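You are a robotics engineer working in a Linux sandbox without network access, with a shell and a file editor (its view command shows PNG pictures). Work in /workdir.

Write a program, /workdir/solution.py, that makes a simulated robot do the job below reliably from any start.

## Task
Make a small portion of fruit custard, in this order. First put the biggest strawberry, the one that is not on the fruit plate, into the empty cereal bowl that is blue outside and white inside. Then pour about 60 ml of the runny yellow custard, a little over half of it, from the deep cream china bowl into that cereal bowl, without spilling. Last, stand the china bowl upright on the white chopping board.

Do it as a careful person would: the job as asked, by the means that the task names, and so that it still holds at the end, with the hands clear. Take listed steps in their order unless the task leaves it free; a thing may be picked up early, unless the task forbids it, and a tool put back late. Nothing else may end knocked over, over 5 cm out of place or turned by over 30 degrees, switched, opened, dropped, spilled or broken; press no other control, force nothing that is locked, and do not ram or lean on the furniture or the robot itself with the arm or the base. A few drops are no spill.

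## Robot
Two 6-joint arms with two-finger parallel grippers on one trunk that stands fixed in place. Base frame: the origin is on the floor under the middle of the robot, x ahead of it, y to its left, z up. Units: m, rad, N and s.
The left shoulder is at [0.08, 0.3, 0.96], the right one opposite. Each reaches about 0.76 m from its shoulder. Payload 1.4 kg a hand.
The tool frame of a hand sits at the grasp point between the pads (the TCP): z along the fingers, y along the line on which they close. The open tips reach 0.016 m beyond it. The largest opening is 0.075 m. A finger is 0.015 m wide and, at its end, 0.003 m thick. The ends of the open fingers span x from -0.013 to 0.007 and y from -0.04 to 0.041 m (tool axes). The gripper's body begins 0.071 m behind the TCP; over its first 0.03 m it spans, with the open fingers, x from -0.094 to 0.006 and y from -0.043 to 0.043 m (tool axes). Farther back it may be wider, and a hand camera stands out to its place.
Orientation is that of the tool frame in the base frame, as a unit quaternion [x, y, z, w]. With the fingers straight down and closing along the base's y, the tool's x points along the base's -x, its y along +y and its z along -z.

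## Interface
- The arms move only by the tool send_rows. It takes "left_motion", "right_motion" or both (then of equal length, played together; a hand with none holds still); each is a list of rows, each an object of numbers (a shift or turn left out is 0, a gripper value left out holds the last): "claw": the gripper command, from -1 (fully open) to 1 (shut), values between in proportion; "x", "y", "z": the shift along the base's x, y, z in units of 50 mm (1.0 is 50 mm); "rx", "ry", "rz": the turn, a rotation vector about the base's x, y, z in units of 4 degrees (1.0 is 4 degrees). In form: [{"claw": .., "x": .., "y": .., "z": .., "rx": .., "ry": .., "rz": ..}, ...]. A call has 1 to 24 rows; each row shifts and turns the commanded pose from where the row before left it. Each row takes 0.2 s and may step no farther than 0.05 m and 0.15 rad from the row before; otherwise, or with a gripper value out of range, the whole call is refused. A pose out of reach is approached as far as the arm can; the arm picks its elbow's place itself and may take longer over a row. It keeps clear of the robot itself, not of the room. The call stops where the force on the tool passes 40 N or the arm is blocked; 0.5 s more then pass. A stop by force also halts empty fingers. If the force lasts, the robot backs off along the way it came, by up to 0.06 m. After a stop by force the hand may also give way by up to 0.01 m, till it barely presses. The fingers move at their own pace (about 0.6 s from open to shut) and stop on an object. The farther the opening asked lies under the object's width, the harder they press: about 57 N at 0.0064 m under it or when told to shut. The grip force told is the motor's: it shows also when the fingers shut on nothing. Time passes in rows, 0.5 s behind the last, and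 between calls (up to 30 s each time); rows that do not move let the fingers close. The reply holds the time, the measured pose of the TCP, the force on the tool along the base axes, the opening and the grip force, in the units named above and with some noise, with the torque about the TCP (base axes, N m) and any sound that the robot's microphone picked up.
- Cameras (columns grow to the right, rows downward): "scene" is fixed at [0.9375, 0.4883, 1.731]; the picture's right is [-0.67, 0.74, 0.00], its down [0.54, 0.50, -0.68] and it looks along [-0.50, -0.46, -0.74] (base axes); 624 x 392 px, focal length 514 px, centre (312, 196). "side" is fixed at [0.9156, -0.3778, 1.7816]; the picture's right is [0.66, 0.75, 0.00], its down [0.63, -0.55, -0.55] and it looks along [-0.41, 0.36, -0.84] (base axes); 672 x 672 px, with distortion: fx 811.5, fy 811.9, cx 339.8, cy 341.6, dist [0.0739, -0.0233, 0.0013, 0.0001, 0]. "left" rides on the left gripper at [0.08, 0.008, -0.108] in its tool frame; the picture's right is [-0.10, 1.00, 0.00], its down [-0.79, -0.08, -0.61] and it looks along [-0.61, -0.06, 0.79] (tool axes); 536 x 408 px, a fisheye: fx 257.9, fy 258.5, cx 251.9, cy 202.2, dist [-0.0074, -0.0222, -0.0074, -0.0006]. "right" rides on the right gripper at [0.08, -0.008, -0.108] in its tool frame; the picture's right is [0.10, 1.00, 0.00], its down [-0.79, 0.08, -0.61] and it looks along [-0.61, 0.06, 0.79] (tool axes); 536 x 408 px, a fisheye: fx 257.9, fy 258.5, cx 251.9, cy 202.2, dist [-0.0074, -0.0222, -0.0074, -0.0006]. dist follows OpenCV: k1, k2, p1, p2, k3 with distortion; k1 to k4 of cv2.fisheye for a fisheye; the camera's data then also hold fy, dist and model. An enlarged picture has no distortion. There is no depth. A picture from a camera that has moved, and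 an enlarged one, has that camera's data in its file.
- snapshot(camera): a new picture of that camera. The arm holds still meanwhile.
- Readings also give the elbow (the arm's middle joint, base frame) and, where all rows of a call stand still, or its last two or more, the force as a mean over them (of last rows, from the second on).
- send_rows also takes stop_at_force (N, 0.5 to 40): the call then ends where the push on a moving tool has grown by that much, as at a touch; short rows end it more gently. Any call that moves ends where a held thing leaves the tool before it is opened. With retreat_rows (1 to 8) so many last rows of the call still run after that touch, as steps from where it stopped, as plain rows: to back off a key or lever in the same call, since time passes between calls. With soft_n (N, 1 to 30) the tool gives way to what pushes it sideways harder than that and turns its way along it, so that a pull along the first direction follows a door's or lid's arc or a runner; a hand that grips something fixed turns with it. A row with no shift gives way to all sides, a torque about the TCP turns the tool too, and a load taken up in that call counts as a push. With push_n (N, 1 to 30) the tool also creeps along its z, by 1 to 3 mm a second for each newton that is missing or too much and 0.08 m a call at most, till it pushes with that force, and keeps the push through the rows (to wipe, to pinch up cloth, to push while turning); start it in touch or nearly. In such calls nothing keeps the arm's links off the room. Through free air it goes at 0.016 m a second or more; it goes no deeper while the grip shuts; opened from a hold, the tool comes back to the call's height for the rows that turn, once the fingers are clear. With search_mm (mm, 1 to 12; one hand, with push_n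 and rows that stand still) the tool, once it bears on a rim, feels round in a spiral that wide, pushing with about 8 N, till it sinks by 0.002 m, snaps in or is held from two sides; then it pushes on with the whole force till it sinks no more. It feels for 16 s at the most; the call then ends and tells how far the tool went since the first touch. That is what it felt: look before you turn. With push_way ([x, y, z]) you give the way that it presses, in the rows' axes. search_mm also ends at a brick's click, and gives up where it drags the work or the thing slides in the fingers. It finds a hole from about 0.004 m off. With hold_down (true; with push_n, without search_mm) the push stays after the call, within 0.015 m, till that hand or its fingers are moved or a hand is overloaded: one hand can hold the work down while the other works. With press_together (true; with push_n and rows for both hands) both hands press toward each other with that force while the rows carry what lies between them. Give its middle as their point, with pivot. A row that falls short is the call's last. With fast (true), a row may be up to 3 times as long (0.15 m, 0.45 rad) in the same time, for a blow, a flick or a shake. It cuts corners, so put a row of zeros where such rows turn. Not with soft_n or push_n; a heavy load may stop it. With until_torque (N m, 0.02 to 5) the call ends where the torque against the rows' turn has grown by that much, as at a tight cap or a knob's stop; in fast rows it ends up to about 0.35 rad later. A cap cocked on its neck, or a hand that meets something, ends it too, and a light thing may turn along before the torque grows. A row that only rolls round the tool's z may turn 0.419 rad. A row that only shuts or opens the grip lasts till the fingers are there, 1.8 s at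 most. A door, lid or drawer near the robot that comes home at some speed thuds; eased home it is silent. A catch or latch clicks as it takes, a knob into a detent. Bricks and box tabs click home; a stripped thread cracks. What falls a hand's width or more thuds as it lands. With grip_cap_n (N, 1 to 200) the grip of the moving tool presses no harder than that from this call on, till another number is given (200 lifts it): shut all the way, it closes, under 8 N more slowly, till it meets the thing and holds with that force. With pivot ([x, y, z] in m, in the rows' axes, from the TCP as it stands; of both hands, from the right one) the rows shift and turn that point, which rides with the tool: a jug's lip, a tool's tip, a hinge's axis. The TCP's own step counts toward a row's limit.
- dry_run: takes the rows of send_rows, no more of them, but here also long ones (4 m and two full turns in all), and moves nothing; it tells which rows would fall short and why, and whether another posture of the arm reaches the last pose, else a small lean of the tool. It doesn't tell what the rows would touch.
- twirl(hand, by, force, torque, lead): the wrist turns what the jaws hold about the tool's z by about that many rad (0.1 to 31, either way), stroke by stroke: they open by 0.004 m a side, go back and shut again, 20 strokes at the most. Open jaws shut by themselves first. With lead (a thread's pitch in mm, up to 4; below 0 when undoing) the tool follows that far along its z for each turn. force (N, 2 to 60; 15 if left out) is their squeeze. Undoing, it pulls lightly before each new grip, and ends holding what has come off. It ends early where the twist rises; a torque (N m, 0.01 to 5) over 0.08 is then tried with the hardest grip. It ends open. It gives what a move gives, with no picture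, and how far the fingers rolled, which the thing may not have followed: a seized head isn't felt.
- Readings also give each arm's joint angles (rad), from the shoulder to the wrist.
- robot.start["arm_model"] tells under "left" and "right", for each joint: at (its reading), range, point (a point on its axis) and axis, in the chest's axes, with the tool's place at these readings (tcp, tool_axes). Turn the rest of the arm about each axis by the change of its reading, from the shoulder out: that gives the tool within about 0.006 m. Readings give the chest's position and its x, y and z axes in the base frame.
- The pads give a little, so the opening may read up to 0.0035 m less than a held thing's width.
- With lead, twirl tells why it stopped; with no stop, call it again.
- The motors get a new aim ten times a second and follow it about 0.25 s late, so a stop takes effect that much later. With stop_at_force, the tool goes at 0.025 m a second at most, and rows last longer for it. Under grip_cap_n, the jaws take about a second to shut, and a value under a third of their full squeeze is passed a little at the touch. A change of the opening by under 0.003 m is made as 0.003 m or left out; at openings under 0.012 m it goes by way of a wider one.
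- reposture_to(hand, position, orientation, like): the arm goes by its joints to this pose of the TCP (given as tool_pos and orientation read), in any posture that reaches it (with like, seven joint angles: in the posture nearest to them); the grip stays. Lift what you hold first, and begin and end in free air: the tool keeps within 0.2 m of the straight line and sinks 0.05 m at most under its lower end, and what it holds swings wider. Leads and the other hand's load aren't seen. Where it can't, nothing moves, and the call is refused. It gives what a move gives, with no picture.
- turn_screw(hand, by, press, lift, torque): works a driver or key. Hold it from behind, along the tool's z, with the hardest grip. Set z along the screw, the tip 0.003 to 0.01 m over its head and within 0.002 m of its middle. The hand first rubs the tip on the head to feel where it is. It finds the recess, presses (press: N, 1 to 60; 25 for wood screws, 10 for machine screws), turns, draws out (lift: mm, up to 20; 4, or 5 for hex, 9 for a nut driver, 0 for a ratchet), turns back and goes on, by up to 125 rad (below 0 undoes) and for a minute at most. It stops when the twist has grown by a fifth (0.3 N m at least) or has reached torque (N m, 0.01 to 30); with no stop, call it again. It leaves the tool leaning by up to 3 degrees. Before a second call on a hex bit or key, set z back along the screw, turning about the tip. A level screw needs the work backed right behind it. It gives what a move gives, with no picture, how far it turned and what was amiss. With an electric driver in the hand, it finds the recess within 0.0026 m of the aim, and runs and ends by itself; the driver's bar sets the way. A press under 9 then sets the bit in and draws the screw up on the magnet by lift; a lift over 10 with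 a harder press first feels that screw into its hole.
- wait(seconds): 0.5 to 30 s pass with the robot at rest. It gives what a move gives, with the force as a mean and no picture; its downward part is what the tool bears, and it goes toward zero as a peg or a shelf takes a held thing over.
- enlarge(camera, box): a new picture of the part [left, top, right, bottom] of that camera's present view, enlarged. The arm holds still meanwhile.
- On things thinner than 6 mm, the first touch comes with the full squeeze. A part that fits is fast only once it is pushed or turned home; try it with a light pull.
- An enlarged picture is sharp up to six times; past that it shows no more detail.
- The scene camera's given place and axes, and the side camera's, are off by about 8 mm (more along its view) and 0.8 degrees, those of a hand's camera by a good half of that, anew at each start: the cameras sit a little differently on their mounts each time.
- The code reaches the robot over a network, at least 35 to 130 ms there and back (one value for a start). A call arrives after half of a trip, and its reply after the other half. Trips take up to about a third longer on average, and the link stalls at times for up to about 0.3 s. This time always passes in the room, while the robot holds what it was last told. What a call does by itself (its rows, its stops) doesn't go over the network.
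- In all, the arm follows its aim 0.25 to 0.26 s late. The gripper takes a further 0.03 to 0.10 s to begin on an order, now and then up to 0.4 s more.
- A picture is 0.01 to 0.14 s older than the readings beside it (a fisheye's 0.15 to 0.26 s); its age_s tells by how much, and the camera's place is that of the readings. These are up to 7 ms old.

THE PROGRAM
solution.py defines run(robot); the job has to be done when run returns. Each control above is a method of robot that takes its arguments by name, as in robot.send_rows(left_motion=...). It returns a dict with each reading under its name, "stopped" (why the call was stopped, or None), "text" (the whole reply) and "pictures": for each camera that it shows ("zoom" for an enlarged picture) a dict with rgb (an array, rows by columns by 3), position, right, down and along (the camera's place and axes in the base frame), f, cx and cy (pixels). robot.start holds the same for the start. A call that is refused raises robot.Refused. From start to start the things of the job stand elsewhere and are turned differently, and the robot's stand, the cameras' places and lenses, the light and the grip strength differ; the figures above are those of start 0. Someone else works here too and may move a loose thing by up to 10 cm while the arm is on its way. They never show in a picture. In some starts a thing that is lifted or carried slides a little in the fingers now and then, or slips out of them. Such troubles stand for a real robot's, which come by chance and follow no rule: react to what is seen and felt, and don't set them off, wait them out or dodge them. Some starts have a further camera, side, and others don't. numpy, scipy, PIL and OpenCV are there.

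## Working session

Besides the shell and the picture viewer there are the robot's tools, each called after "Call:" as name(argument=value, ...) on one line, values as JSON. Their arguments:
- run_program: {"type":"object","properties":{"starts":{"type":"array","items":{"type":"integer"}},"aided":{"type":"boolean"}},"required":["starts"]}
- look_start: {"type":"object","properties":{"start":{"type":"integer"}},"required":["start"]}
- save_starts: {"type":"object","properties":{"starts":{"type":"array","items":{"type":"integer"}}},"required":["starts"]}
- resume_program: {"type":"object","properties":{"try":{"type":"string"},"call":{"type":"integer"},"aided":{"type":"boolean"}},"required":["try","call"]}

Start 0 reads:
time_s: 0.0
left_tool_pos: [0.3069, 0.3001, 0.8856]
left_orientation: [0.004, 1.0, 0.004, 0.003]
left_wrist_force: [-1.0, -1.3, 0.3]
left_ft_torque: [0.02, 0.0, -0.02]
left_width: 0.075
left_gripper_force: 0.0
left_joint angles: [0.005, 0.136, 0.0, 2.063, 0.935, 1.578, -0.003]
left_elbow: [0.1159, 0.3002, 1.2222]
right_tool_pos: [0.3967, -0.3028, 0.8845]
right_orientation: [-0.001, 1.0, -0.004, 0.0]
right_wrist_force: [-0.7, 0.3, -0.6]
right_ft_torque: [0.04, 0.0, -0.02]
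right_width: 0.075
right_gripper_force: 0.0
right_joint angles: [-0.003, 0.466, 0.0, 1.63, 1.045, 1.578, -0.005]
right_elbow: [0.199, -0.3011, 1.1961]
chest position: [0.0, 0.0001, 0.9599]
chest axes: [[1.0, 0.0, 0.0], [0.0, 1.0, 0.0], [0.0, 0.0, 1.0]]
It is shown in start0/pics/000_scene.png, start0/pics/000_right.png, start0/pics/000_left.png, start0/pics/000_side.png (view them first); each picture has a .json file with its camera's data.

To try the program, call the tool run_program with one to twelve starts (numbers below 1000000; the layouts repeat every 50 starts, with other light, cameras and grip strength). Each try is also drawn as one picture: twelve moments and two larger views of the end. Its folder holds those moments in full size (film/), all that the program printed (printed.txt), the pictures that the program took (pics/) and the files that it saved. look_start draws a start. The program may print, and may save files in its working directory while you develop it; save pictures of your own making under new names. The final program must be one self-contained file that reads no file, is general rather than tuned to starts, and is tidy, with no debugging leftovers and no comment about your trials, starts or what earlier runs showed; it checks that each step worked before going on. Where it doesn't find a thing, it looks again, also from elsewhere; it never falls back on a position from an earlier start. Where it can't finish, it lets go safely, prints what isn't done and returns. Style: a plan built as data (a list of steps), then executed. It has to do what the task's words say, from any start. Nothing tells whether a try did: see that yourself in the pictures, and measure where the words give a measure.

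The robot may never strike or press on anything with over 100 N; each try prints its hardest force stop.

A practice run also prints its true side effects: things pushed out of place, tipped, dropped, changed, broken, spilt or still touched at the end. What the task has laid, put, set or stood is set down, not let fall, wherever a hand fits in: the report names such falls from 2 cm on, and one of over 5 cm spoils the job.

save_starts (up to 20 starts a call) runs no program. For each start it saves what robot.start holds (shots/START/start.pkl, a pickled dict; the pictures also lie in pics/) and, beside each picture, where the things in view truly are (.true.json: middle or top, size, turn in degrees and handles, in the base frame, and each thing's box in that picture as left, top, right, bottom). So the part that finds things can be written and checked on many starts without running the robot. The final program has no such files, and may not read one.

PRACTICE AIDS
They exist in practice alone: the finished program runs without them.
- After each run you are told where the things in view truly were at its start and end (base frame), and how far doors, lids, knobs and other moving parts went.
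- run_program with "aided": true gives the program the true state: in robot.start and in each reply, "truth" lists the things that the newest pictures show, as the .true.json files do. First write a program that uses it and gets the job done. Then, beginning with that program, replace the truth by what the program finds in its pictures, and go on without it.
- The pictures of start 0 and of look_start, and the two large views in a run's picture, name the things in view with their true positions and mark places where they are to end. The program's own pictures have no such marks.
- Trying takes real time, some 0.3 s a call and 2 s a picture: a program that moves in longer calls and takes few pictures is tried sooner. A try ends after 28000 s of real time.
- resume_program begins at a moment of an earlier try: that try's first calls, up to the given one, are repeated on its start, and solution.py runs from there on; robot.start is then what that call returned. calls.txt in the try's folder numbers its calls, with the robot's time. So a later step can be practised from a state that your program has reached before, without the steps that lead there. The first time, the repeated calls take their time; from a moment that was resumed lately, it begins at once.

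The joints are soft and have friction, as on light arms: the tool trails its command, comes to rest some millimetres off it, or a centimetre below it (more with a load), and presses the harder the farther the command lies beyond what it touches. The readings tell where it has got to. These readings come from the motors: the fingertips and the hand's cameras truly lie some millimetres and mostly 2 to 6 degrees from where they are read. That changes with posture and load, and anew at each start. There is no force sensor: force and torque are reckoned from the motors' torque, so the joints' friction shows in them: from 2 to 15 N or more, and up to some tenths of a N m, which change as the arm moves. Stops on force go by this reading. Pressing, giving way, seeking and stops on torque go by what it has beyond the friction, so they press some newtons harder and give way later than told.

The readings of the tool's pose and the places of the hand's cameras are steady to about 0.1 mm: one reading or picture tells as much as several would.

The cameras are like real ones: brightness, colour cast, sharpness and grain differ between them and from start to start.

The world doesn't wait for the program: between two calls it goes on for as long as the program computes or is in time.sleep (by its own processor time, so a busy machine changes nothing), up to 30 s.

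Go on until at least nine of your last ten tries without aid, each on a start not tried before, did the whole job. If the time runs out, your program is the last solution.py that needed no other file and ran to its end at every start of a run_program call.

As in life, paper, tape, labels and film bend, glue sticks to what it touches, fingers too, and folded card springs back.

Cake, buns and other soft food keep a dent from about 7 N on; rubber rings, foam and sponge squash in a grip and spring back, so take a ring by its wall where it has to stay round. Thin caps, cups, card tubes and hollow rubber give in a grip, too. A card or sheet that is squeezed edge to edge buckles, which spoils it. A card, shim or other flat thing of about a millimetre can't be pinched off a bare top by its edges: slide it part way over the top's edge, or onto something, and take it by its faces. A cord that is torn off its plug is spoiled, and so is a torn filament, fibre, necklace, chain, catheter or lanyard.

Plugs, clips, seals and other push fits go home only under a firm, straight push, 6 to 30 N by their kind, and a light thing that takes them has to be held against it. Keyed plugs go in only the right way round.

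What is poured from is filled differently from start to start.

```bash
cd /workdir; ls -laR . | head -50; cat start0/pics/*.json; nproc; free -g; python3 -c "import sys, numpy, scipy, cv2, PIL; print(sys.version, numpy.__version__, scipy.__version__, cv2.__version__, PIL.__version__)"; pip list 2>/dev/null
```

```text
.:
total 16
drwxr-xr-x  4 agent agent 4096 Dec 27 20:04 .
drwxr-xr-x 22 root  root  4096 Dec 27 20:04 ..
drwxr-xr-x  2 agent agent 4096 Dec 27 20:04 pics
drwxr-xr-x  3 agent agent 4096 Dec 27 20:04 start0

./pics:
total 8
drwxr-xr-x 2 agent agent 4096 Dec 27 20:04 .
drwxr-xr-x 4 agent agent 4096 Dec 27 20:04 ..

./start0:
total 12
drwxr-xr-x 3 agent agent 4096 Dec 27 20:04 .
drwxr-xr-x 4 agent agent 4096 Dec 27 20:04 ..
drwxr-xr-x 2 agent agent 4096 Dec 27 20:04 pics

./start0/pics:
total 1836
drwxr-xr-x 2 agent agent   4096 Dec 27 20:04 .
drwxr-xr-x 3 agent agent   4096 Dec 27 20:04 ..
-rw-r--r-- 1 agent agent    276 Jan  1  1970 000_left.json
-rw-r--r-- 1 agent agent 314334 Jan  1  1970 000_left.png
-rw-r--r-- 1 agent agent    278 Jan  1  1970 000_right.json
-rw-r--r-- 1 agent agent 350264 Jan  1  1970 000_right.png
-rw-r--r-- 1 agent agent    197 Jan  1  1970 000_scene.json
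-rw-r--r-- 1 agent agent 423518 Jan  1  1970 000_scene.png
-rw-r--r-- 1 agent agent    275 Jan  1  1970 000_side.json
-rw-r--r-- 1 agent agent 758323 Jan  1  1970 000_side.png
{"position": [0.2267, 0.3082, 0.9928], "right": [0.1059, 0.9944, 0.0073], "down": [0.783, -0.0879, 0.6158], "along": [0.613, -0.0595, -0.7878], "f": 257.9, "cx": 251.9, "cy": 202.2, "fy": 258.5, "dist": [-0.0074, -0.0222, -0.0074, -0.0006], "model": "fisheye", "age_s": 0.251}{"position": [0.3165, -0.3095, 0.9926], "right": [-0.0992, 0.9951, -0.0068], "down": [0.7868, 0.0826, 0.6116], "along": [0.6091, 0.0553, -0.7912], "f": 257.9, "cx": 251.9, "cy": 202.2, "fy": 258.5, "dist": [-0.0074, -0.0222, -0.0074, -0.0006], "model": "fisheye", "age_s": 0.23}{"position": [0.9375, 0.4883, 1.731], "right": [-0.6743, 0.7385, 0.0], "down": [0.5429, 0.4957, -0.6779], "along": [-0.5006, -0.4571, -0.7351], "f": 514.2, "cx": 312.0, "cy": 196.0, "age_s": 0.069}{"position": [0.9156, -0.3778, 1.7816], "right": [0.656, 0.7547, 0.0], "down": [0.6326, -0.5499, -0.5453], "along": [-0.4116, 0.3578, -0.8382], "f": 811.5, "cx": 339.8, "cy": 341.6, "fy": 811.9, "dist": [0.0739, -0.0233, 0.0013, 0.0001, 0], "model": "radial", "age_s": 0.106}2
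               total        used        free      shared  buff/cache   available
Mem:               3           0           3           0           0           3
Swap:              0           0           0
3.13.15 (main, Aug  5 2026, 12:25:43) [GCC 15.3.0] 2.3.5 1.16.1 4.12.0 12.3.0
```

View /workdir/start0/pics/000_scene.png

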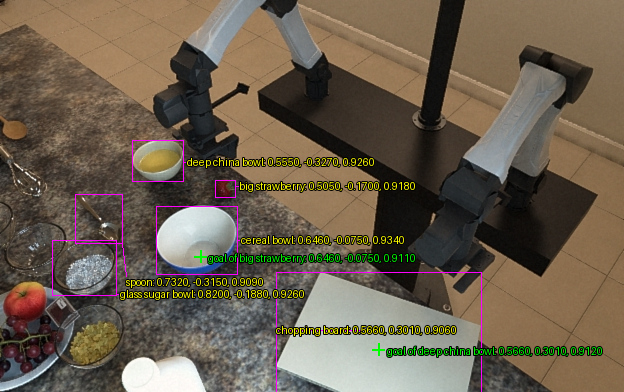

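View /workdir/start0/pics/000_side.png

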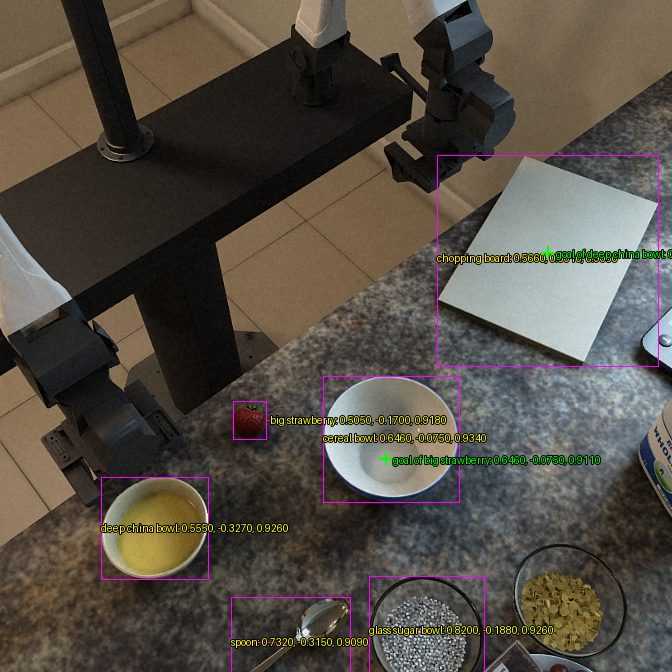

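View /workdir/start0/pics/000_left.png

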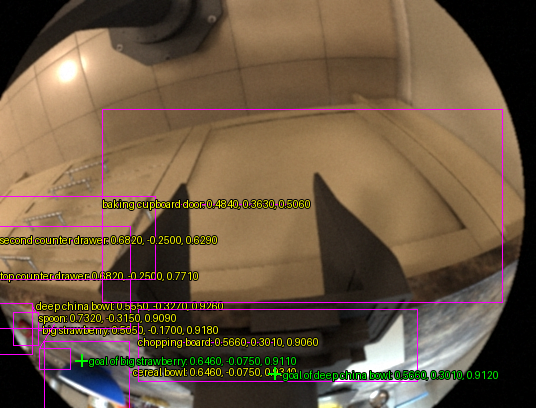

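View /workdir/start0/pics/000_right.png

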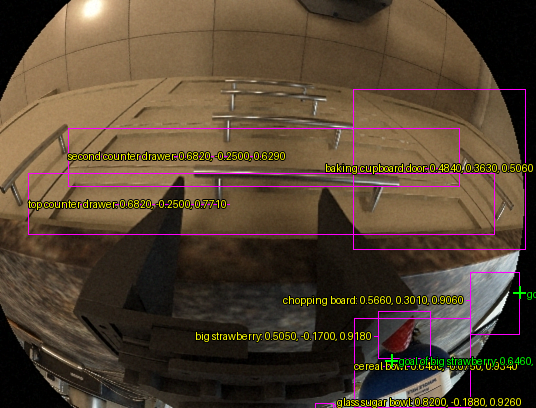

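Call:
save_starts(starts=[0,1,2,3,4,5,6,7,8,9,10,11,12,13,14,15,16,17,18,19])

```text
shots/0: start.pkl, pics/000_scene.true.json, pics/000_right.true.json, pics/000_left.true.json, pics/000_side.true.json
shots/1: start.pkl, pics/000_scene.true.json, pics/000_right.true.json, pics/000_left.true.json, pics/000_side.true.json
shots/2: start.pkl, pics/000_scene.true.json, pics/000_right.true.json, pics/000_left.true.json, pics/000_side.true.json
shots/3: start.pkl, pics/000_scene.true.json, pics/000_right.true.json, pics/000_left.true.json, pics/000_side.true.json
shots/4: start.pkl, pics/000_scene.true.json, pics/000_right.true.json, pics/000_left.true.json, pics/000_side.true.json
shots/5: start.pkl, pics/000_scene.true.json, pics/000_right.true.json, pics/000_left.true.json, pics/000_side.true.json
shots/6: start.pkl, pics/000_scene.true.json, pics/000_right.true.json, pics/000_left.true.json, pics/000_side.true.json
shots/7: start.pkl, pics/000_scene.true.json, pics/000_right.true.json, pics/000_left.true.json, pics/000_side.true.json
shots/8: start.pkl, pics/000_scene.true.json, pics/000_right.true.json, pics/000_left.true.json, pics/000_side.true.json
shots/9: start.pkl, pics/000_scene.true.json, pics/000_right.true.json, pics/000_left.true.json, pics/000_side.true.json
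shots/10: start.pkl, pics/000_scene.true.json, pics/000_right.true.json, pics/000_left.true.json, pics/000_side.true.json
shots/11: start.pkl, pics/000_scene.true.json, pics/000_right.true.json, pics/000_left.true.json, pics/000_side.true.json
shots/12: start.pkl, pics/000_scene.true.json, pics/000_right.true.json, pics/000_left.true.json, pics/000_side.true.json
shots/13: start.pkl, pics/000_scene.true.json, pics/000_right.true.json, pics/000_left.true.json, pics/000_side.true.json
shots/14: start.pkl, pics/000_scene.true.json, pics/000_right.true.json, pics/000_left.true.json, pics/000_side.true.json
shots/15: start.pkl, pics/000_scene.true.json, pics/000_right.true.json, pics/000_left.true.json, pics/000_side.true.json
shots/16: start.pkl, pics/000_scene.true.json, pics/000_right.true.json, pics/000_left.true.json, pics/000_side.true.json
shots/17: start.pkl, pics/000_scene.true.json, pics/000_right.true.json, pics/000_left.true.json, pics/000_side.true.json
shots/18: start.pkl, pics/000_scene.true.json, pics/000_right.true.json, pics/000_left.true.json, pics/000_side.true.json
shots/19: start.pkl, pics/000_scene.true.json, pics/000_right.true.json, pics/000_left.true.json, pics/000_side.true.json
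```

```bash
cd /workdir; ls -R shots/0; cat shots/0/pics/000_scene.true.json; echo; cat shots/0/pics/000_right.true.json; python3 -c "
import pickle
d=pickle.load(open('shots/0/start.pkl','rb'))
for k,v in d.items():
    if k=='pictures':
        for c,p in v.items(): print(c,{a:(b.shape if a=='rgb' else b) for a,b in p.items()})
    else: print(k,repr(v))
"
```

```text
shots/0:
pics
start.pkl

shots/0/pics:
000_left.json
000_left.png
000_left.true.json
000_right.json
000_right.png
000_right.true.json
000_scene.json
000_scene.png
000_scene.true.json
000_side.json
000_side.png
000_side.true.json
{"time_s": 0.0, "things": [{"name": "big strawberry", "centre": [0.505, -0.17, 0.918], "size": [0.039, 0.038, 0.035], "yaw": -6.0, "tilt": 0, "foot_top_z": [0.9, 0.935], "box": [215, 180, 235, 197]}, {"name": "cereal bowl", "centre": [0.646, -0.075, 0.934], "size": [0.15, 0.148, 0.068], "yaw": 9.0, "tilt": 0, "foot_top_z": [0.9, 0.968], "box": [156, 206, 237, 274]}, {"name": "deep china bowl", "centre": [0.555, -0.327, 0.926], "size": [0.11, 0.108, 0.051], "yaw": -87.0, "tilt": 0, "foot_top_z": [0.9, 0.951], "box": [132, 140, 183, 181]}, {"name": "chopping board", "top": [0.566, 0.301, 0.912], "size": [0.24, 0.16], "yaw": -70.0}, {"name": "chopping board", "centre": [0.566, 0.301, 0.906], "size": [0.3, 0.2, 0.012], "yaw": -70.0, "tilt": 0, "foot_top_z": [0.9, 0.912], "box": [276, 272, 481, 392]}, {"name": "top counter drawer", "centre": [0.682, -0.25, 0.771], "handles": [[0.437, -0.25, 0.789]], "moves": "slides", "axis": [-1.0, 0.0, 0.0], "now": 0.0, "shut_open": [0.0, 0.475]}, {"name": "spoon", "centre": [0.732, -0.315, 0.909], "size": [0.189, 0.039, 0.018], "yaw": 85.0, "tilt": 0, "foot_top_z": [0.9, 0.918], "handles": [[0.73, -0.341, 0.908]], "box": [75, 194, 122, 243]}, {"name":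 "second counter drawer", "centre": [0.682, -0.25, 0.629], "handles": [[0.437, -0.25, 0.647]], "moves": "slides", "axis": [-1.0, 0.0, 0.0], "now": 0.0, "shut_open": [0.0, 0.475]}, {"name": "baking cupboard door", "centre": [0.484, 0.363, 0.506], "handles": [[0.437, 0.094, 0.738]], "moves": "turns", "axis": [0.0, 0.0, -1.0], "pivot": [0.475, 0.668, 0.505], "now": 0.0, "shut_open": [0.0, 108.0]}, {"name": "glass sugar bowl", "centre": [0.82, -0.188, 0.926], "size": [0.111, 0.109, 0.053], "yaw": -90.0, "tilt": 0, "foot_top_z": [0.9, 0.953], "box": [52, 240, 116, 295]}]}
{"time_s": 0.0, "things": [{"name": "big strawberry", "centre": [0.505, -0.17, 0.918], "size": [0.039, 0.038, 0.035], "yaw": -6.0, "tilt": 0, "foot_top_z": [0.9, 0.935], "box": [378, 311, 430, 358]}, {"name": "cereal bowl", "centre": [0.646, -0.075, 0.934], "size": [0.15, 0.148, 0.068], "yaw": 9.0, "tilt": 0, "foot_top_z": [0.9, 0.968], "box": [354, 318, 470, 407]}, {"name": "deep china bowl", "centre": [0.555, -0.327, 0.926], "size": [0.11, 0.108, 0.051], "yaw": -87.0, "tilt": 0, "foot_top_z": [0.9, 0.951]}, {"name": "chopping board", "top": [0.566, 0.301, 0.912], "size": [0.24, 0.16], "yaw": -70.0}, {"name": "chopping board", "centre": [0.566, 0.301, 0.906], "size": [0.3, 0.2, 0.012], "yaw": -70.0, "tilt": 0, "foot_top_z": [0.9, 0.912], "box": [470, 272, 519, 334]}, {"name": "top counter drawer", "centre": [0.682, -0.25, 0.771], "handles": [[0.437, -0.25, 0.789]], "moves": "slides", "axis": [-1.0, 0.0, 0.0], "now": 0.0, "shut_open": [0.0, 0.475], "box": [28, 173, 494, 234]}, {"name": "spoon", "centre": [0.732, -0.315, 0.909], "size": [0.189, 0.039, 0.018], "yaw": 85.0, "tilt": 0, "foot_top_z": [0.9, 0.918], "handles": [[0.73, -0.341, 0.908]]}, {"name": "second counter drawer", "centre": [0.682, -0.25, 0.629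], "handles": [[0.437, -0.25, 0.647]], "moves": "slides", "axis": [-1.0, 0.0, 0.0], "now": 0.0, "shut_open": [0.0, 0.475], "box": [68, 128, 459, 186]}, {"name": "baking cupboard door", "centre": [0.484, 0.363, 0.506], "handles": [[0.437, 0.094, 0.738]], "moves": "turns", "axis": [0.0, 0.0, -1.0], "pivot": [0.475, 0.668, 0.505], "now": 0.0, "shut_open": [0.0, 108.0], "box": [353, 89, 525, 249]}, {"name": "glass sugar bowl", "centre": [0.82, -0.188, 0.926], "size": [0.111, 0.109, 0.053], "yaw": -90.0, "tilt": 0, "foot_top_z": [0.9, 0.953], "box": [315, 403, 333, 411]}]}stopped None
text 'time_s: 0.0\nleft_tool_pos: [0.3069, 0.3001, 0.8856]\nleft_orientation: [0.004, 1.0, 0.004, 0.003]\nleft_wrist_force: [-1.0, -1.3, 0.3]\nleft_ft_torque: [0.02, 0.0, -0.02]\nleft_width: 0.075\nleft_gripper_force: 0.0\nleft_joint angles: [0.005, 0.136, 0.0, 2.063, 0.935, 1.578, -0.003]\nleft_elbow: [0.1159, 0.3002, 1.2222]\nright_tool_pos: [0.3967, -0.3028, 0.8845]\nright_orientation: [-0.001, 1.0, -0.004, 0.0]\nright_wrist_force: [-0.7, 0.3, -0.6]\nright_ft_torque: [0.04, 0.0, -0.02]\nright_width: 0.075\nright_gripper_force: 0.0\nright_joint angles: [-0.003, 0.466, 0.0, 1.63, 1.045, 1.578, -0.005]\nright_elbow: [0.199, -0.3011, 1.1961]\nchest position: [0.0, 0.0001, 0.9599]\nchest axes: [[1.0, 0.0, 0.0], [0.0, 1.0, 0.0], [0.0, 0.0, 1.0]]'
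time_s 0.0
left_tool_pos [0.3069, 0.3001, 0.8856]
left_orientation [0.004, 1.0, 0.004, 0.003]
left_wrist_force [-1.0, -1.3, 0.3]
left_ft_torque [0.02, 0.0, -0.02]
left_width 0.075
left_gripper_force 0.0
left_joint angles [0.005, 0.136, 0.0, 2.063, 0.935, 1.578, -0.003]
left_elbow [0.1159, 0.3002, 1.2222]
right_tool_pos [0.3967, -0.3028, 0.8845]
right_orientation [-0.001, 1.0, -0.004, 0.0]
right_wrist_force [-0.7, 0.3, -0.6]
right_ft_torque [0.04, 0.0, -0.02]
right_width 0.075
right_gripper_force 0.0
right_joint angles [-0.003, 0.466, 0.0, 1.63, 1.045, 1.578, -0.005]
right_elbow [0.199, -0.3011, 1.1961]
chest position [0.0, 0.0001, 0.9599]
chest axes [[1.0, 0.0, 0.0], [0.0, 1.0, 0.0], [0.0, 0.0, 1.0]]
scene {'position': array([0.9375, 0.4883, 1.731 ]), 'right': array([-0.6743,  0.7385,  0.    ]), 'down': array([ 0.5429,  0.4957, -0.6779]), 'along': array([-0.5006, -0.4571, -0.7351]), 'f': 514.2, 'cx': 312.0, 'cy': 196.0, 'age_s': 0.069, 'rgb': (392, 624, 3)}
right {'position': array([ 0.3165, -0.3095,  0.9926]), 'right': array([-0.0992,  0.9951, -0.0068]), 'down': array([0.7868, 0.0826, 0.6116]), 'along': array([ 0.6091,  0.0553, -0.7912]), 'f': 257.9, 'cx': 251.9, 'cy': 202.2, 'fy': 258.5, 'dist': array([-0.0074, -0.0222, -0.0074, -0.0006]), 'model': 'fisheye', 'age_s': 0.23, 'rgb': (408, 536, 3)}
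left {'position': array([0.2267, 0.3082, 0.9928]), 'right': array([0.1059, 0.9944, 0.0073]), 'down': array([ 0.783 , -0.0879,  0.6158]), 'along': array([ 0.613 , -0.0595, -0.7878]), 'f': 257.9, 'cx': 251.9, 'cy': 202.2, 'fy': 258.5, 'dist': array([-0.0074, -0.0222, -0.0074, -0.0006]), 'model': 'fisheye', 'age_s': 0.251, 'rgb': (408, 536, 3)}
side {'position': array([ 0.9156, -0.3778,  1.7816]), 'right': array([0.656 , 0.7547, 0.    ]), 'down': array([ 0.6326, -0.5499, -0.5453]), 'along': array([-0.4116,  0.3578, -0.8382]), 'f': 811.5, 'cx': 339.8, 'cy': 341.6, 'fy': 811.9, 'dist': array([ 0.0739, -0.0233,  0.0013,  0.0001,  0.    ]), 'model': 'radial', 'age_s': 0.106, 'rgb': (672, 672, 3)}
arm_model {'left': {'at': [0.00524, 0.13666, 0.0, 2.06315, 0.93585, 1.57778, -0.00384], 'range': [[-2.58309, 3.01942], [-1.53589, 2.05949], [0.0, 0.0], [0.03491, 3.05433], [-1.53589, 1.53589], [0.03491, 3.10669], [-2.05949, 2.05949]], 'point': [[0.06, 0.3, -0.0409], [0.08, 0.2999, 0.0], [0.08, 0.2999, 0.0], [0.116, 0.2997, 0.2615], [0.3494, 0.2984, 0.1659], [0.3893, 0.2983, 0.0922], [0.35, 0.2987, 0.0566]], 'axis': [[0.0, 0.0, -1.0], [0.0053, 1.0, 0.0], [0.0, 0.0, 0.0], [0.0053, 1.0, 0.0], [0.0053, 1.0, 0.0], [1.0, -0.0053, 0.006], [-0.006, -0.007, 1.0]], 'slides': [False, False, False, False, False, False, False], 'tcp': [0.3068, 0.3, -0.0746], 'tool_axes': [[-0.9999, 0.0092, -0.0059], [0.0091, 0.9999, 0.0071], [0.006, 0.007, -1.0]]}, 'right': {'at': [-0.00401, 0.466, 0.0, 1.63014, 1.04475, 1.57708, -0.00541], 'range': [[-2.58309, 3.01942], [-1.53589, 2.05949], [0.0, 0.0], [0.03491, 3.05433], [-1.53589, 1.53589], [0.03491, 3.10669], [-2.05949, 2.05949]], 'point': [[0.06, -0.3, -0.0409], [0.08, -0.3001, 0.0], [0.08, -0.3001, 0.0], [0.1986, -0.3005, 0.2358], [0.4407, -0.3015, 0.1649], [0.4802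, -0.3017, 0.0909], [0.4407, -0.3018, 0.0556]], 'axis': [[0.0, 0.0, 1.0], [0.004, 1.0, 0.0], [0.0, 0.0, 0.0], [0.004, 1.0, 0.0], [0.004, 1.0, 0.0], [-1.0, 0.004, -0.0006], [0.0006, -0.0063, -1.0]], 'slides': [False, False, False, False, False, False, False], 'tcp': [0.3968, -0.3027, -0.0755], 'tool_axes': [[-1.0, -0.0014, -0.0006], [-0.0014, 1.0, -0.0063], [0.0006, -0.0063, -1.0]]}}
```

Call:
save_starts(starts=[20,21,22,23,24,25,26,27,28,29,30,31,32,33,34,35,36,37,38,39])

```text
shots/20: start.pkl, pics/000_scene.true.json, pics/000_right.true.json, pics/000_left.true.json, pics/000_side.true.json
shots/21: start.pkl, pics/000_scene.true.json, pics/000_right.true.json, pics/000_left.true.json, pics/000_side.true.json
shots/22: start.pkl, pics/000_scene.true.json, pics/000_right.true.json, pics/000_left.true.json, pics/000_side.true.json
shots/23: start.pkl, pics/000_scene.true.json, pics/000_right.true.json, pics/000_left.true.json, pics/000_side.true.json
shots/24: start.pkl, pics/000_scene.true.json, pics/000_right.true.json, pics/000_left.true.json, pics/000_side.true.json
shots/25: start.pkl, pics/000_scene.true.json, pics/000_right.true.json, pics/000_left.true.json, pics/000_side.true.json
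shots/26: start.pkl, pics/000_scene.true.json, pics/000_right.true.json, pics/000_left.true.json, pics/000_side.true.json
shots/27: start.pkl, pics/000_scene.true.json, pics/000_right.true.json, pics/000_left.true.json, pics/000_side.true.json
shots/28: start.pkl, pics/000_scene.true.json, pics/000_right.true.json, pics/000_left.true.json, pics/000_side.true.json
shots/29: start.pkl, pics/000_scene.true.json, pics/000_right.true.json, pics/000_left.true.json, pics/000_side.true.json
shots/30: start.pkl, pics/000_scene.true.json, pics/000_right.true.json, pics/000_left.true.json, pics/000_side.true.json
shots/31: start.pkl, pics/000_scene.true.json, pics/000_right.true.json, pics/000_left.true.json, pics/000_side.true.json
start 32: the simulator could not run this start; take another
shots/33: start.pkl, pics/000_scene.true.json, pics/000_right.true.json, pics/000_left.true.json, pics/000_side.true.json
shots/34: start.pkl, pics/000_scene.true.json, pics/000_right.true.json, pics/000_left.true.json, pics/000_side.true.json
shots/35: start.pkl, pics/000_scene.true.json, pics/000_right.true.json, pics/000_left.true.json, pics/000_side.true.json
shots/36: start.pkl, pics/000_scene.true.json, pics/000_right.true.json, pics/000_left.true.json, pics/000_side.true.json
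shots/37: start.pkl, pics/000_scene.true.json, pics/000_right.true.json, pics/000_left.true.json, pics/000_side.true.json
shots/38: start.pkl, pics/000_scene.true.json, pics/000_right.true.json, pics/000_left.true.json, pics/000_side.true.json
shots/39: start.pkl, pics/000_scene.true.json, pics/000_right.true.json, pics/000_left.true.json, pics/000_side.true.json
```

```bash
cd /workdir; mkdir -p dev; cat > dev/summ.py <<'E'
import pickle, json, glob, os, sys
import numpy as np
for s in sorted(int(x) for x in os.listdir('shots')):
    d=pickle.load(open(f'shots/{s}/start.pkl','rb'))
    T={}
    for f in glob.glob(f'shots/{s}/pics/*.true.json'):
        for t in json.load(open(f))['things']:
            if 'centre' in t and 'size' in t: T[t['name']]=t
    def g(n):
        t=T.get(n)
        if not t: return n+': none'
        return f"{t['centre'][0]:.3f} {t['centre'][1]:+.3f} z{t['foot_top_z'][0]:.3f} s{t['size']} y{t['yaw']:.0f}"
    print(s,'side' in d['pictures'],'| S',g('big strawberry'),'| C',g('cereal bowl'),'| D',g('deep china bowl'),'| B',g('chopping board'))
    print('     ',d['left_tool_pos'],d['right_tool_pos'],d['chest position'],d['pictures']['scene']['position'],d['pictures']['scene']['f'], d['pictures']['scene']['rgb'].shape, [n for n in T if n not in ('big strawberry','cereal bowl','deep china bowl','chopping board')])
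E
python3 dev/summ.py
```

```text
0 True | S 0.505 -0.170 z0.900 s[0.039, 0.038, 0.035] y-6 | C 0.646 -0.075 z0.900 s[0.15, 0.148, 0.068] y9 | D 0.555 -0.327 z0.900 s[0.11, 0.108, 0.051] y-87 | B 0.566 +0.301 z0.900 s[0.3, 0.2, 0.012] y-70
      [0.3069, 0.3001, 0.8856] [0.3967, -0.3028, 0.8845] [0.0, 0.0001, 0.9599] [0.9375 0.4883 1.731 ] 514.2 (392, 624, 3) ['spoon', 'glass sugar bowl']
1 True | S 0.460 -0.085 z0.900 s[0.039, 0.038, 0.035] y-75 | C 0.623 -0.147 z0.900 s[0.15, 0.148, 0.068] y85 | D 0.572 -0.378 z0.900 s[0.11, 0.108, 0.051] y6 | B 0.476 +0.165 z0.900 s[0.3, 0.2, 0.012] y-81
      [0.3076, 0.2995, 0.8853] [0.307, -0.3005, 0.8849] [-0.0001, 0.0001, 0.96] [ 0.1596 -0.5184  1.8127] 501.0 (392, 624, 3) ['spoon']
2 True | S 0.556 -0.012 z0.900 s[0.039, 0.038, 0.035] y117 | C 0.707 -0.028 z0.900 s[0.15, 0.148, 0.068] y-98 | D 0.557 -0.237 z0.900 s[0.11, 0.108, 0.051] y-50 | B 0.615 +0.234 z0.900 s[0.3, 0.2, 0.012] y-81
      [0.398, 0.2996, 0.8864] [0.3999, -0.2989, 0.886] [0.0, 0.0, 0.96] [1.0505 0.3727 1.7038] 527.2 (392, 624, 3) ['spoon']
3 True | S 0.428 -0.006 z0.900 s[0.039, 0.038, 0.035] y68 | C 0.612 -0.039 z0.900 s[0.15, 0.148, 0.068] y-104 | D 0.554 -0.320 z0.900 s[0.11, 0.108, 0.051] y128 | B 0.476 +0.314 z0.900 s[0.3, 0.2, 0.012] y98
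      [0.3068, 0.2982, 0.8849] [0.3065, -0.3023, 0.8846] [-0.0002, -0.0, 0.9598] [1.0621 0.4386 1.6467] 538.5 (392, 624, 3) ['spoon']
4 True | S 0.422 -0.009 z0.900 s[0.039, 0.038, 0.035] y-34 | C 0.592 -0.145 z0.900 s[0.15, 0.148, 0.068] y-90 | D 0.495 -0.332 z0.900 s[0.11, 0.108, 0.051] y149 | B 0.492 +0.227 z0.900 s[0.3, 0.2, 0.012] y69
      [0.3044, 0.3024, 0.8859] [0.3068, -0.2978, 0.8848] [-0.0001, -0.0001, 0.9602] [ 0.2277 -0.6682  1.6667] 458.9 (392, 624, 3) ['spoon']
5 True | S 0.458 -0.155 z0.900 s[0.039, 0.038, 0.035] y-51 | C 0.592 -0.095 z0.900 s[0.15, 0.148, 0.068] y-90 | D 0.553 -0.360 z0.900 s[0.11, 0.108, 0.051] y1 | B 0.521 +0.229 z0.900 s[0.3, 0.2, 0.012] y-81
      [0.3068, 0.2999, 0.8846] [0.3085, -0.3003, 0.8847] [-0.0001, 0.0001, 0.96] [ 0.7034 -0.5655  1.7586] 383.0 (392, 624, 3) ['spoon']
6 True | S 0.463 +0.025 z0.900 s[0.039, 0.038, 0.035] y98 | C 0.662 -0.040 z0.900 s[0.15, 0.148, 0.068] y-101 | D 0.581 -0.257 z0.900 s[0.11, 0.108, 0.051] y147 | B 0.553 +0.350 z0.900 s[0.3, 0.2, 0.012] y-178
      [0.3067, 0.2998, 0.8854] [0.3938, -0.3031, 0.8849] [0.0001, -0.0, 0.9598] [0.0314 0.6079 1.6259] 405.9 (392, 624, 3) ['spoon']
7 True | S 0.448 -0.128 z0.900 s[0.039, 0.038, 0.035] y-61 | C 0.601 -0.051 z0.900 s[0.15, 0.148, 0.068] y-98 | D 0.536 -0.261 z0.900 s[0.11, 0.108, 0.051] y-146 | B 0.483 +0.222 z0.900 s[0.3, 0.2, 0.012] y-79
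      [0.306, 0.3022, 0.8842] [0.3076, -0.2993, 0.8829] [-0.0002, 0.0002, 0.9601] [ 0.8602 -0.5872  1.5436] 444.4 (392, 624, 3) ['spoon']
8 True | S 0.414 -0.075 z0.900 s[0.039, 0.038, 0.035] y47 | C 0.625 -0.105 z0.900 s[0.15, 0.148, 0.068] y89 | D 0.559 -0.300 z0.900 s[0.11, 0.108, 0.051] y-102 | B 0.509 +0.219 z0.900 s[0.3, 0.2, 0.012] y96
      [0.3077, 0.3014, 0.8855] [0.3068, -0.3, 0.8845] [-0.0001, 0.0, 0.9601] [ 0.4001 -0.7055  1.6226] 454.5 (392, 624, 3) ['spoon']
9 True | S 0.514 -0.128 z0.900 s[0.039, 0.038, 0.035] y7 | C 0.691 -0.077 z0.900 s[0.15, 0.148, 0.068] y180 | D 0.625 -0.370 z0.900 s[0.11, 0.108, 0.051] y-96 | B 0.607 +0.276 z0.900 s[0.3, 0.2, 0.012] y-89
      [0.3971, 0.2971, 0.8864] [0.396, -0.301, 0.8852] [0.0, 0.0, 0.9599] [0.6263 0.7212 1.6253] 377.7 (392, 624, 3) ['spoon', 'glass sugar bowl', 'kitchen scale']
10 True | S 0.465 -0.183 z0.900 s[0.039, 0.038, 0.035] y156 | C 0.642 -0.145 z0.900 s[0.15, 0.148, 0.068] y-90 | D 0.531 -0.306 z0.900 s[0.11, 0.108, 0.051] y-17 | B 0.557 +0.106 z0.900 s[0.3, 0.2, 0.012] y98
      [0.3937, 0.2989, 0.8892] [0.3054, -0.2981, 0.8869] [0.0001, -0.0002, 0.96] [0.8024 0.4494 1.7064] 538.5 (392, 624, 3) ['spoon', 'kitchen scale']
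11 True | S 0.463 +0.007 z0.900 s[0.039, 0.038, 0.035] y-122 | C 0.724 +0.017 z0.900 s[0.15, 0.148, 0.068] y79 | D 0.613 -0.214 z0.900 s[0.11, 0.108, 0.051] y-54 | B 0.583 +0.285 z0.900 s[0.3, 0.2, 0.012] y99
      [0.3979, 0.2977, 0.885] [0.3962, -0.2969, 0.8848] [-0.0003, 0.0001, 0.96] [0.9018 0.6484 1.614 ] 468.1 (392, 624, 3) ['spoon']
12 True | S 0.426 -0.169 z0.900 s[0.039, 0.038, 0.035] y-56 | C 0.598 -0.112 z0.900 s[0.15, 0.148, 0.068] y-65 | D 0.538 -0.414 z0.900 s[0.11, 0.108, 0.051] y11 | B 0.501 +0.251 z0.900 s[0.3, 0.2, 0.012] y-90
      [0.3061, 0.3016, 0.8849] [0.3068, -0.3017, 0.8848] [0.0001, -0.0001, 0.9598] [0.5432 0.6641 1.6674] 370.0 (392, 624, 3) ['spoon']
13 True | S 0.534 -0.033 z0.900 s[0.039, 0.038, 0.035] y-53 | C 0.673 -0.085 z0.900 s[0.15, 0.148, 0.068] y179 | D 0.587 -0.309 z0.900 s[0.11, 0.108, 0.051] y177 | B 0.562 +0.242 z0.900 s[0.3, 0.2, 0.012] y97
      [0.3981, 0.3032, 0.8866] [0.3941, -0.301, 0.8849] [0.0, 0.0001, 0.96] [ 0.9874 -0.3443  1.7299] 470.6 (392, 624, 3) ['spoon', 'glass sugar bowl', 'kitchen scale']
14 True | S 0.467 -0.027 z0.900 s[0.039, 0.038, 0.035] y27 | C 0.605 -0.088 z0.900 s[0.15, 0.148, 0.068] y-3 | D 0.544 -0.352 z0.900 s[0.11, 0.108, 0.051] y-26 | B 0.527 +0.185 z0.900 s[0.3, 0.2, 0.012] y-103
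      [0.3023, 0.3015, 0.8904] [0.3064, -0.3005, 0.8844] [-0.0001, -0.0001, 0.96] [0.8362 0.6112 1.5307] 483.1 (392, 624, 3) ['spoon']
15 True | S 0.468 +0.062 z0.900 s[0.039, 0.038, 0.035] y60 | C 0.672 +0.030 z0.900 s[0.15, 0.148, 0.068] y171 | D 0.579 -0.267 z0.900 s[0.11, 0.108, 0.051] y157 | B 0.580 +0.291 z0.900 s[0.3, 0.2, 0.012] y90
      [0.3974, 0.2989, 0.8872] [0.4003, -0.2976, 0.8866] [-0.0001, 0.0001, 0.96] [0.9584 0.2955 1.795 ] 509.9 (392, 624, 3) ['spoon']
16 True | S 0.415 -0.019 z0.900 s[0.039, 0.038, 0.035] y-65 | C 0.620 -0.051 z0.900 s[0.15, 0.148, 0.068] y88 | D 0.455 -0.283 z0.900 s[0.11, 0.108, 0.051] y52 | B 0.497 +0.269 z0.900 s[0.3, 0.2, 0.012] y-74
      [0.3066, 0.3006, 0.8844] [0.2989, -0.2443, 0.8841] [0.0002, 0.0, 0.9598] [ 0.7408 -0.6551  1.5477] 446.8 (392, 624, 3) ['spoon']
17 True | S 0.461 -0.164 z0.900 s[0.039, 0.038, 0.035] y-38 | C 0.611 -0.072 z0.900 s[0.15, 0.148, 0.068] y169 | D 0.578 -0.342 z0.900 s[0.11, 0.108, 0.051] y-4 | B 0.506 +0.129 z0.900 s[0.3, 0.2, 0.012] y180
      [0.3026, 0.3025, 0.8911] [0.3081, -0.3013, 0.8847] [0.0001, -0.0, 0.96] [0.9756 0.7511 1.8766] 538.5 (392, 624, 3) ['spoon']
18 True | S 0.476 +0.074 z0.900 s[0.039, 0.038, 0.035] y84 | C 0.603 +0.003 z0.900 s[0.15, 0.148, 0.068] y100 | D 0.552 -0.269 z0.900 s[0.11, 0.108, 0.051] y-26 | B 0.569 +0.289 z0.900 s[0.3, 0.2, 0.012] y83
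      [0.3972, 0.3024, 0.8861] [0.3964, -0.3025, 0.8852] [-0.0, 0.0003, 0.96] [1.0458 0.4926 1.5766] 523.4 (392, 624, 3) ['spoon']
19 True | S 0.449 -0.061 z0.900 s[0.039, 0.038, 0.035] y-171 | C 0.669 -0.080 z0.900 s[0.15, 0.148, 0.068] y84 | D 0.529 -0.371 z0.900 s[0.11, 0.108, 0.051] y52 | B 0.554 +0.222 z0.900 s[0.3, 0.2, 0.012] y-87
      [0.3059, 0.2981, 0.8858] [0.306, -0.2982, 0.8847] [-0.0001, -0.0, 0.9601] [ 0.0633 -0.5728  1.6841] 435.8 (392, 624, 3) ['spoon']
20 True | S 0.505 +0.008 z0.900 s[0.039, 0.038, 0.035] y-151 | C 0.632 -0.066 z0.900 s[0.15, 0.148, 0.068] y84 | D 0.564 -0.283 z0.900 s[0.11, 0.108, 0.051] y-168 | B 0.556 +0.276 z0.900 s[0.3, 0.2, 0.012] y-67
      [0.3069, 0.3, 0.8882] [0.3992, -0.3008, 0.8874] [-0.0002, 0.0, 0.96] [0.0451 0.5637 1.648 ] 400.0 (392, 624, 3) ['spoon', 'glass sugar bowl']
21 True | S 0.441 -0.138 z0.900 s[0.039, 0.038, 0.035] y132 | C 0.606 -0.074 z0.900 s[0.15, 0.148, 0.068] y6 | D 0.544 -0.301 z0.900 s[0.11, 0.108, 0.051] y51 | B 0.491 +0.238 z0.900 s[0.3, 0.2, 0.012] y-84
      [0.3055, 0.3028, 0.8849] [0.3023, -0.3008, 0.8844] [-0.0, 0.0001, 0.96] [ 0.5772 -0.77    1.5153] 434.6 (392, 624, 3) ['spoon']
22 True | S 0.431 -0.160 z0.900 s[0.039, 0.038, 0.035] y-71 | C 0.592 -0.095 z0.900 s[0.15, 0.148, 0.068] y-90 | D 0.508 -0.285 z0.900 s[0.11, 0.108, 0.051] y-131 | B 0.497 +0.149 z0.900 s[0.3, 0.2, 0.012] y93
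      [0.3054, 0.2998, 0.8847] [0.3057, -0.3023, 0.8843] [0.0, 0.0001, 0.96] [ 0.853  -0.5107  1.6623] 450.9 (392, 624, 3) ['spoon']
23 True | S 0.452 -0.039 z0.900 s[0.039, 0.038, 0.035] y153 | C 0.634 -0.006 z0.900 s[0.15, 0.148, 0.068] y157 | D 0.512 -0.345 z0.900 s[0.11, 0.108, 0.051] y-57 | B 0.536 +0.292 z0.900 s[0.3, 0.2, 0.012] y-98
      [0.3057, 0.3005, 0.8846] [0.3055, -0.2983, 0.8843] [-0.0001, 0.0, 0.96] [1.0499 0.0726 1.7876] 538.5 (392, 624, 3) ['spoon']
24 True | S 0.442 -0.148 z0.900 s[0.039, 0.038, 0.035] y-83 | C 0.574 -0.057 z0.900 s[0.15, 0.148, 0.068] y-22 | D 0.504 -0.251 z0.900 s[0.11, 0.108, 0.051] y-86 | B 0.499 +0.290 z0.900 s[0.3, 0.2, 0.012] y-112
      [0.3067, 0.3026, 0.8857] [0.3077, -0.2998, 0.8846] [-0.0, 0.0001, 0.9601] [0.9838 0.2453 1.7597] 538.5 (392, 624, 3) ['spoon']
25 True | S 0.580 -0.135 z0.900 s[0.039, 0.038, 0.035] y0 | C 0.689 +0.024 z0.900 s[0.15, 0.148, 0.068] y-95 | D 0.436 -0.203 z0.900 s[0.11, 0.108, 0.051] y83 | B 0.492 +0.361 z0.900 s[0.3, 0.2, 0.012] y-106
      [0.3097, 0.2991, 0.8858] [0.2928, -0.3784, 0.8841] [0.0002, -0.0001, 0.96] [0.058  0.5572 1.8102] 390.4 (392, 624, 3) ['spoon']
26 True | S 0.563 -0.026 z0.900 s[0.039, 0.038, 0.035] y-87 | C 0.692 +0.005 z0.900 s[0.15, 0.148, 0.068] y-90 | D 0.553 -0.180 z0.900 s[0.11, 0.108, 0.051] y116 | B 0.619 +0.285 z0.900 s[0.3, 0.2, 0.012] y-91
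      [0.3984, 0.3006, 0.8852] [0.3968, -0.299, 0.8842] [0.0002, 0.0002, 0.96] [0.3682 0.5695 1.7898] 411.2 (392, 624, 3) ['spoon']
27 True | S 0.432 -0.017 z0.900 s[0.039, 0.038, 0.035] y-2 | C 0.592 -0.095 z0.900 s[0.15, 0.148, 0.068] y-90 | D 0.523 -0.273 z0.900 s[0.11, 0.108, 0.051] y168 | B 0.483 +0.206 z0.900 s[0.3, 0.2, 0.012] y99
      [0.3067, 0.2999, 0.8848] [0.306, -0.2997, 0.8843] [0.0001, 0.0001, 0.9599] [0.8741 0.4927 1.6176] 538.5 (392, 624, 3) ['spoon']
28 True | S 0.413 -0.118 z0.900 s[0.039, 0.038, 0.035] y-97 | C 0.613 -0.042 z0.900 s[0.15, 0.148, 0.068] y1 | D 0.446 -0.291 z0.900 s[0.11, 0.108, 0.051] y-85 | B 0.501 +0.277 z0.900 s[0.3, 0.2, 0.012] y-106
      [0.3034, 0.2977, 0.8916] [0.2921, -0.3751, 0.8843] [-0.0, 0.0, 0.9599] [0.3843 0.6155 1.7878] 370.8 (392, 624, 3) ['spoon']
29 True | S 0.395 -0.104 z0.900 s[0.039, 0.038, 0.035] y-110 | C 0.516 -0.039 z0.900 s[0.15, 0.148, 0.068] y-89 | D 0.419 -0.219 z0.900 s[0.11, 0.108, 0.051] y116 | B 0.455 +0.225 z0.900 s[0.3, 0.2, 0.012] y-105
      [0.2907, 0.3776, 0.8864] [0.2889, -0.3774, 0.8842] [0.0001, -0.0001, 0.9598] [0.5813 0.7344 1.5447] 527.6 (392, 624, 3) ['spoon', 'whisk']
30 True | S 0.434 -0.055 z0.900 s[0.039, 0.038, 0.035] y-169 | C 0.586 -0.104 z0.900 s[0.15, 0.148, 0.068] y166 | D 0.556 -0.391 z0.900 s[0.11, 0.108, 0.051] y130 | B 0.516 +0.156 z0.900 s[0.3, 0.2, 0.012] y91
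      [0.3081, 0.3001, 0.886] [0.3063, -0.3002, 0.8845] [0.0, 0.0001, 0.9601] [ 0.0359 -0.5811  1.7366] 497.2 (392, 624, 3) ['spoon']
31 True | S 0.413 -0.089 z0.900 s[0.039, 0.038, 0.035] y123 | C 0.537 -0.063 z0.900 s[0.15, 0.148, 0.068] y-85 | D 0.454 -0.324 z0.900 s[0.11, 0.108, 0.051] y24 | B 0.438 +0.228 z0.900 s[0.3, 0.2, 0.012] y-78
      [0.2365, 0.4631, 1.0346] [0.2999, -0.2446, 0.8844] [-0.0001, -0.0001, 0.96] [ 0.7965 -0.4932  1.7298] 430.5 (392, 624, 3) ['spoon', 'glass sugar bowl']
33 True | S 0.465 -0.018 z0.900 s[0.039, 0.038, 0.035] y163 | C 0.611 -0.091 z0.900 s[0.15, 0.148, 0.068] y79 | D 0.511 -0.258 z0.900 s[0.11, 0.108, 0.051] y88 | B 0.511 +0.230 z0.900 s[0.3, 0.2, 0.012] y-100
      [0.3064, 0.2992, 0.8857] [0.3059, -0.3015, 0.8843] [0.0001, -0.0001, 0.9599] [0.3671 0.6758 1.6519] 395.4 (392, 624, 3) ['spoon']
34 True | S 0.554 -0.024 z0.900 s[0.039, 0.038, 0.035] y160 | C 0.546 -0.150 z0.900 s[0.15, 0.148, 0.068] y179 | D 0.527 -0.304 z0.900 s[0.11, 0.108, 0.051] y-7 | B 0.510 +0.264 z0.900 s[0.3, 0.2, 0.012] y78
      [0.3061, 0.3024, 0.8855] [0.3066, -0.3012, 0.8848] [-0.0001, -0.0001, 0.9599] [ 0.8443 -0.5416  1.6424] 427.5 (392, 624, 3) ['spoon']
35 True | S 0.417 -0.066 z0.900 s[0.039, 0.038, 0.035] y-140 | C 0.612 -0.044 z0.900 s[0.15, 0.148, 0.068] y88 | D 0.450 -0.249 z0.900 s[0.11, 0.108, 0.051] y-165 | B 0.510 +0.221 z0.900 s[0.3, 0.2, 0.012] y80
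      [0.3066, 0.3022, 0.8845] [0.2919, -0.3792, 0.8843] [-0.0002, 0.0001, 0.9599] [ 0.2826 -0.6019  1.7515] 502.3 (392, 624, 3) ['spoon']
36 True | S 0.466 -0.074 z0.900 s[0.039, 0.038, 0.035] y-64 | C 0.592 -0.095 z0.900 s[0.15, 0.148, 0.068] y-90 | D 0.472 -0.258 z0.900 s[0.11, 0.108, 0.051] y155 | B 0.528 +0.182 z0.900 s[0.3, 0.2, 0.012] y-87
      [0.3058, 0.3003, 0.8851] [0.306, -0.2997, 0.8844] [0.0, 0.0001, 0.96] [0.9681 0.2692 1.6986] 535.9 (392, 624, 3) ['spoon']
37 True | S 0.496 +0.068 z0.900 s[0.039, 0.038, 0.035] y42 | C 0.601 -0.057 z0.900 s[0.15, 0.148, 0.068] y-2 | D 0.454 -0.266 z0.900 s[0.11, 0.108, 0.051] y-61 | B 0.512 +0.349 z0.900 s[0.3, 0.2, 0.012] y90
      [0.3058, 0.3023, 0.8849] [0.3007, -0.2434, 0.8847] [-0.0, -0.0, 0.9601] [ 0.4284 -0.6924  1.5638] 424.3 (392, 624, 3) ['spoon']
38 True | S 0.478 +0.003 z0.900 s[0.039, 0.038, 0.035] y164 | C 0.608 -0.131 z0.900 s[0.15, 0.148, 0.068] y-90 | D 0.503 -0.309 z0.900 s[0.11, 0.108, 0.051] y160 | B 0.513 +0.317 z0.900 s[0.3, 0.2, 0.012] y-74
      [0.3087, 0.3006, 0.8849] [0.3076, -0.2989, 0.8842] [0.0001, -0.0001, 0.9601] [0.0355 0.532  1.7257] 385.9 (392, 624, 3) ['spoon']
39 True | S 0.500 -0.154 z0.900 s[0.039, 0.038, 0.035] y3 | C 0.726 -0.038 z0.900 s[0.15, 0.148, 0.068] y85 | D 0.508 -0.289 z0.900 s[0.11, 0.108, 0.051] y7 | B 0.568 +0.238 z0.900 s[0.3, 0.2, 0.012] y-95
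      [0.3974, 0.3006, 0.8858] [0.3066, -0.3005, 0.8846] [-0.0001, -0.0002, 0.9602] [0.8348 0.5343 1.7338] 434.2 (392, 624, 3) ['spoon', 'kitchen scale']
```

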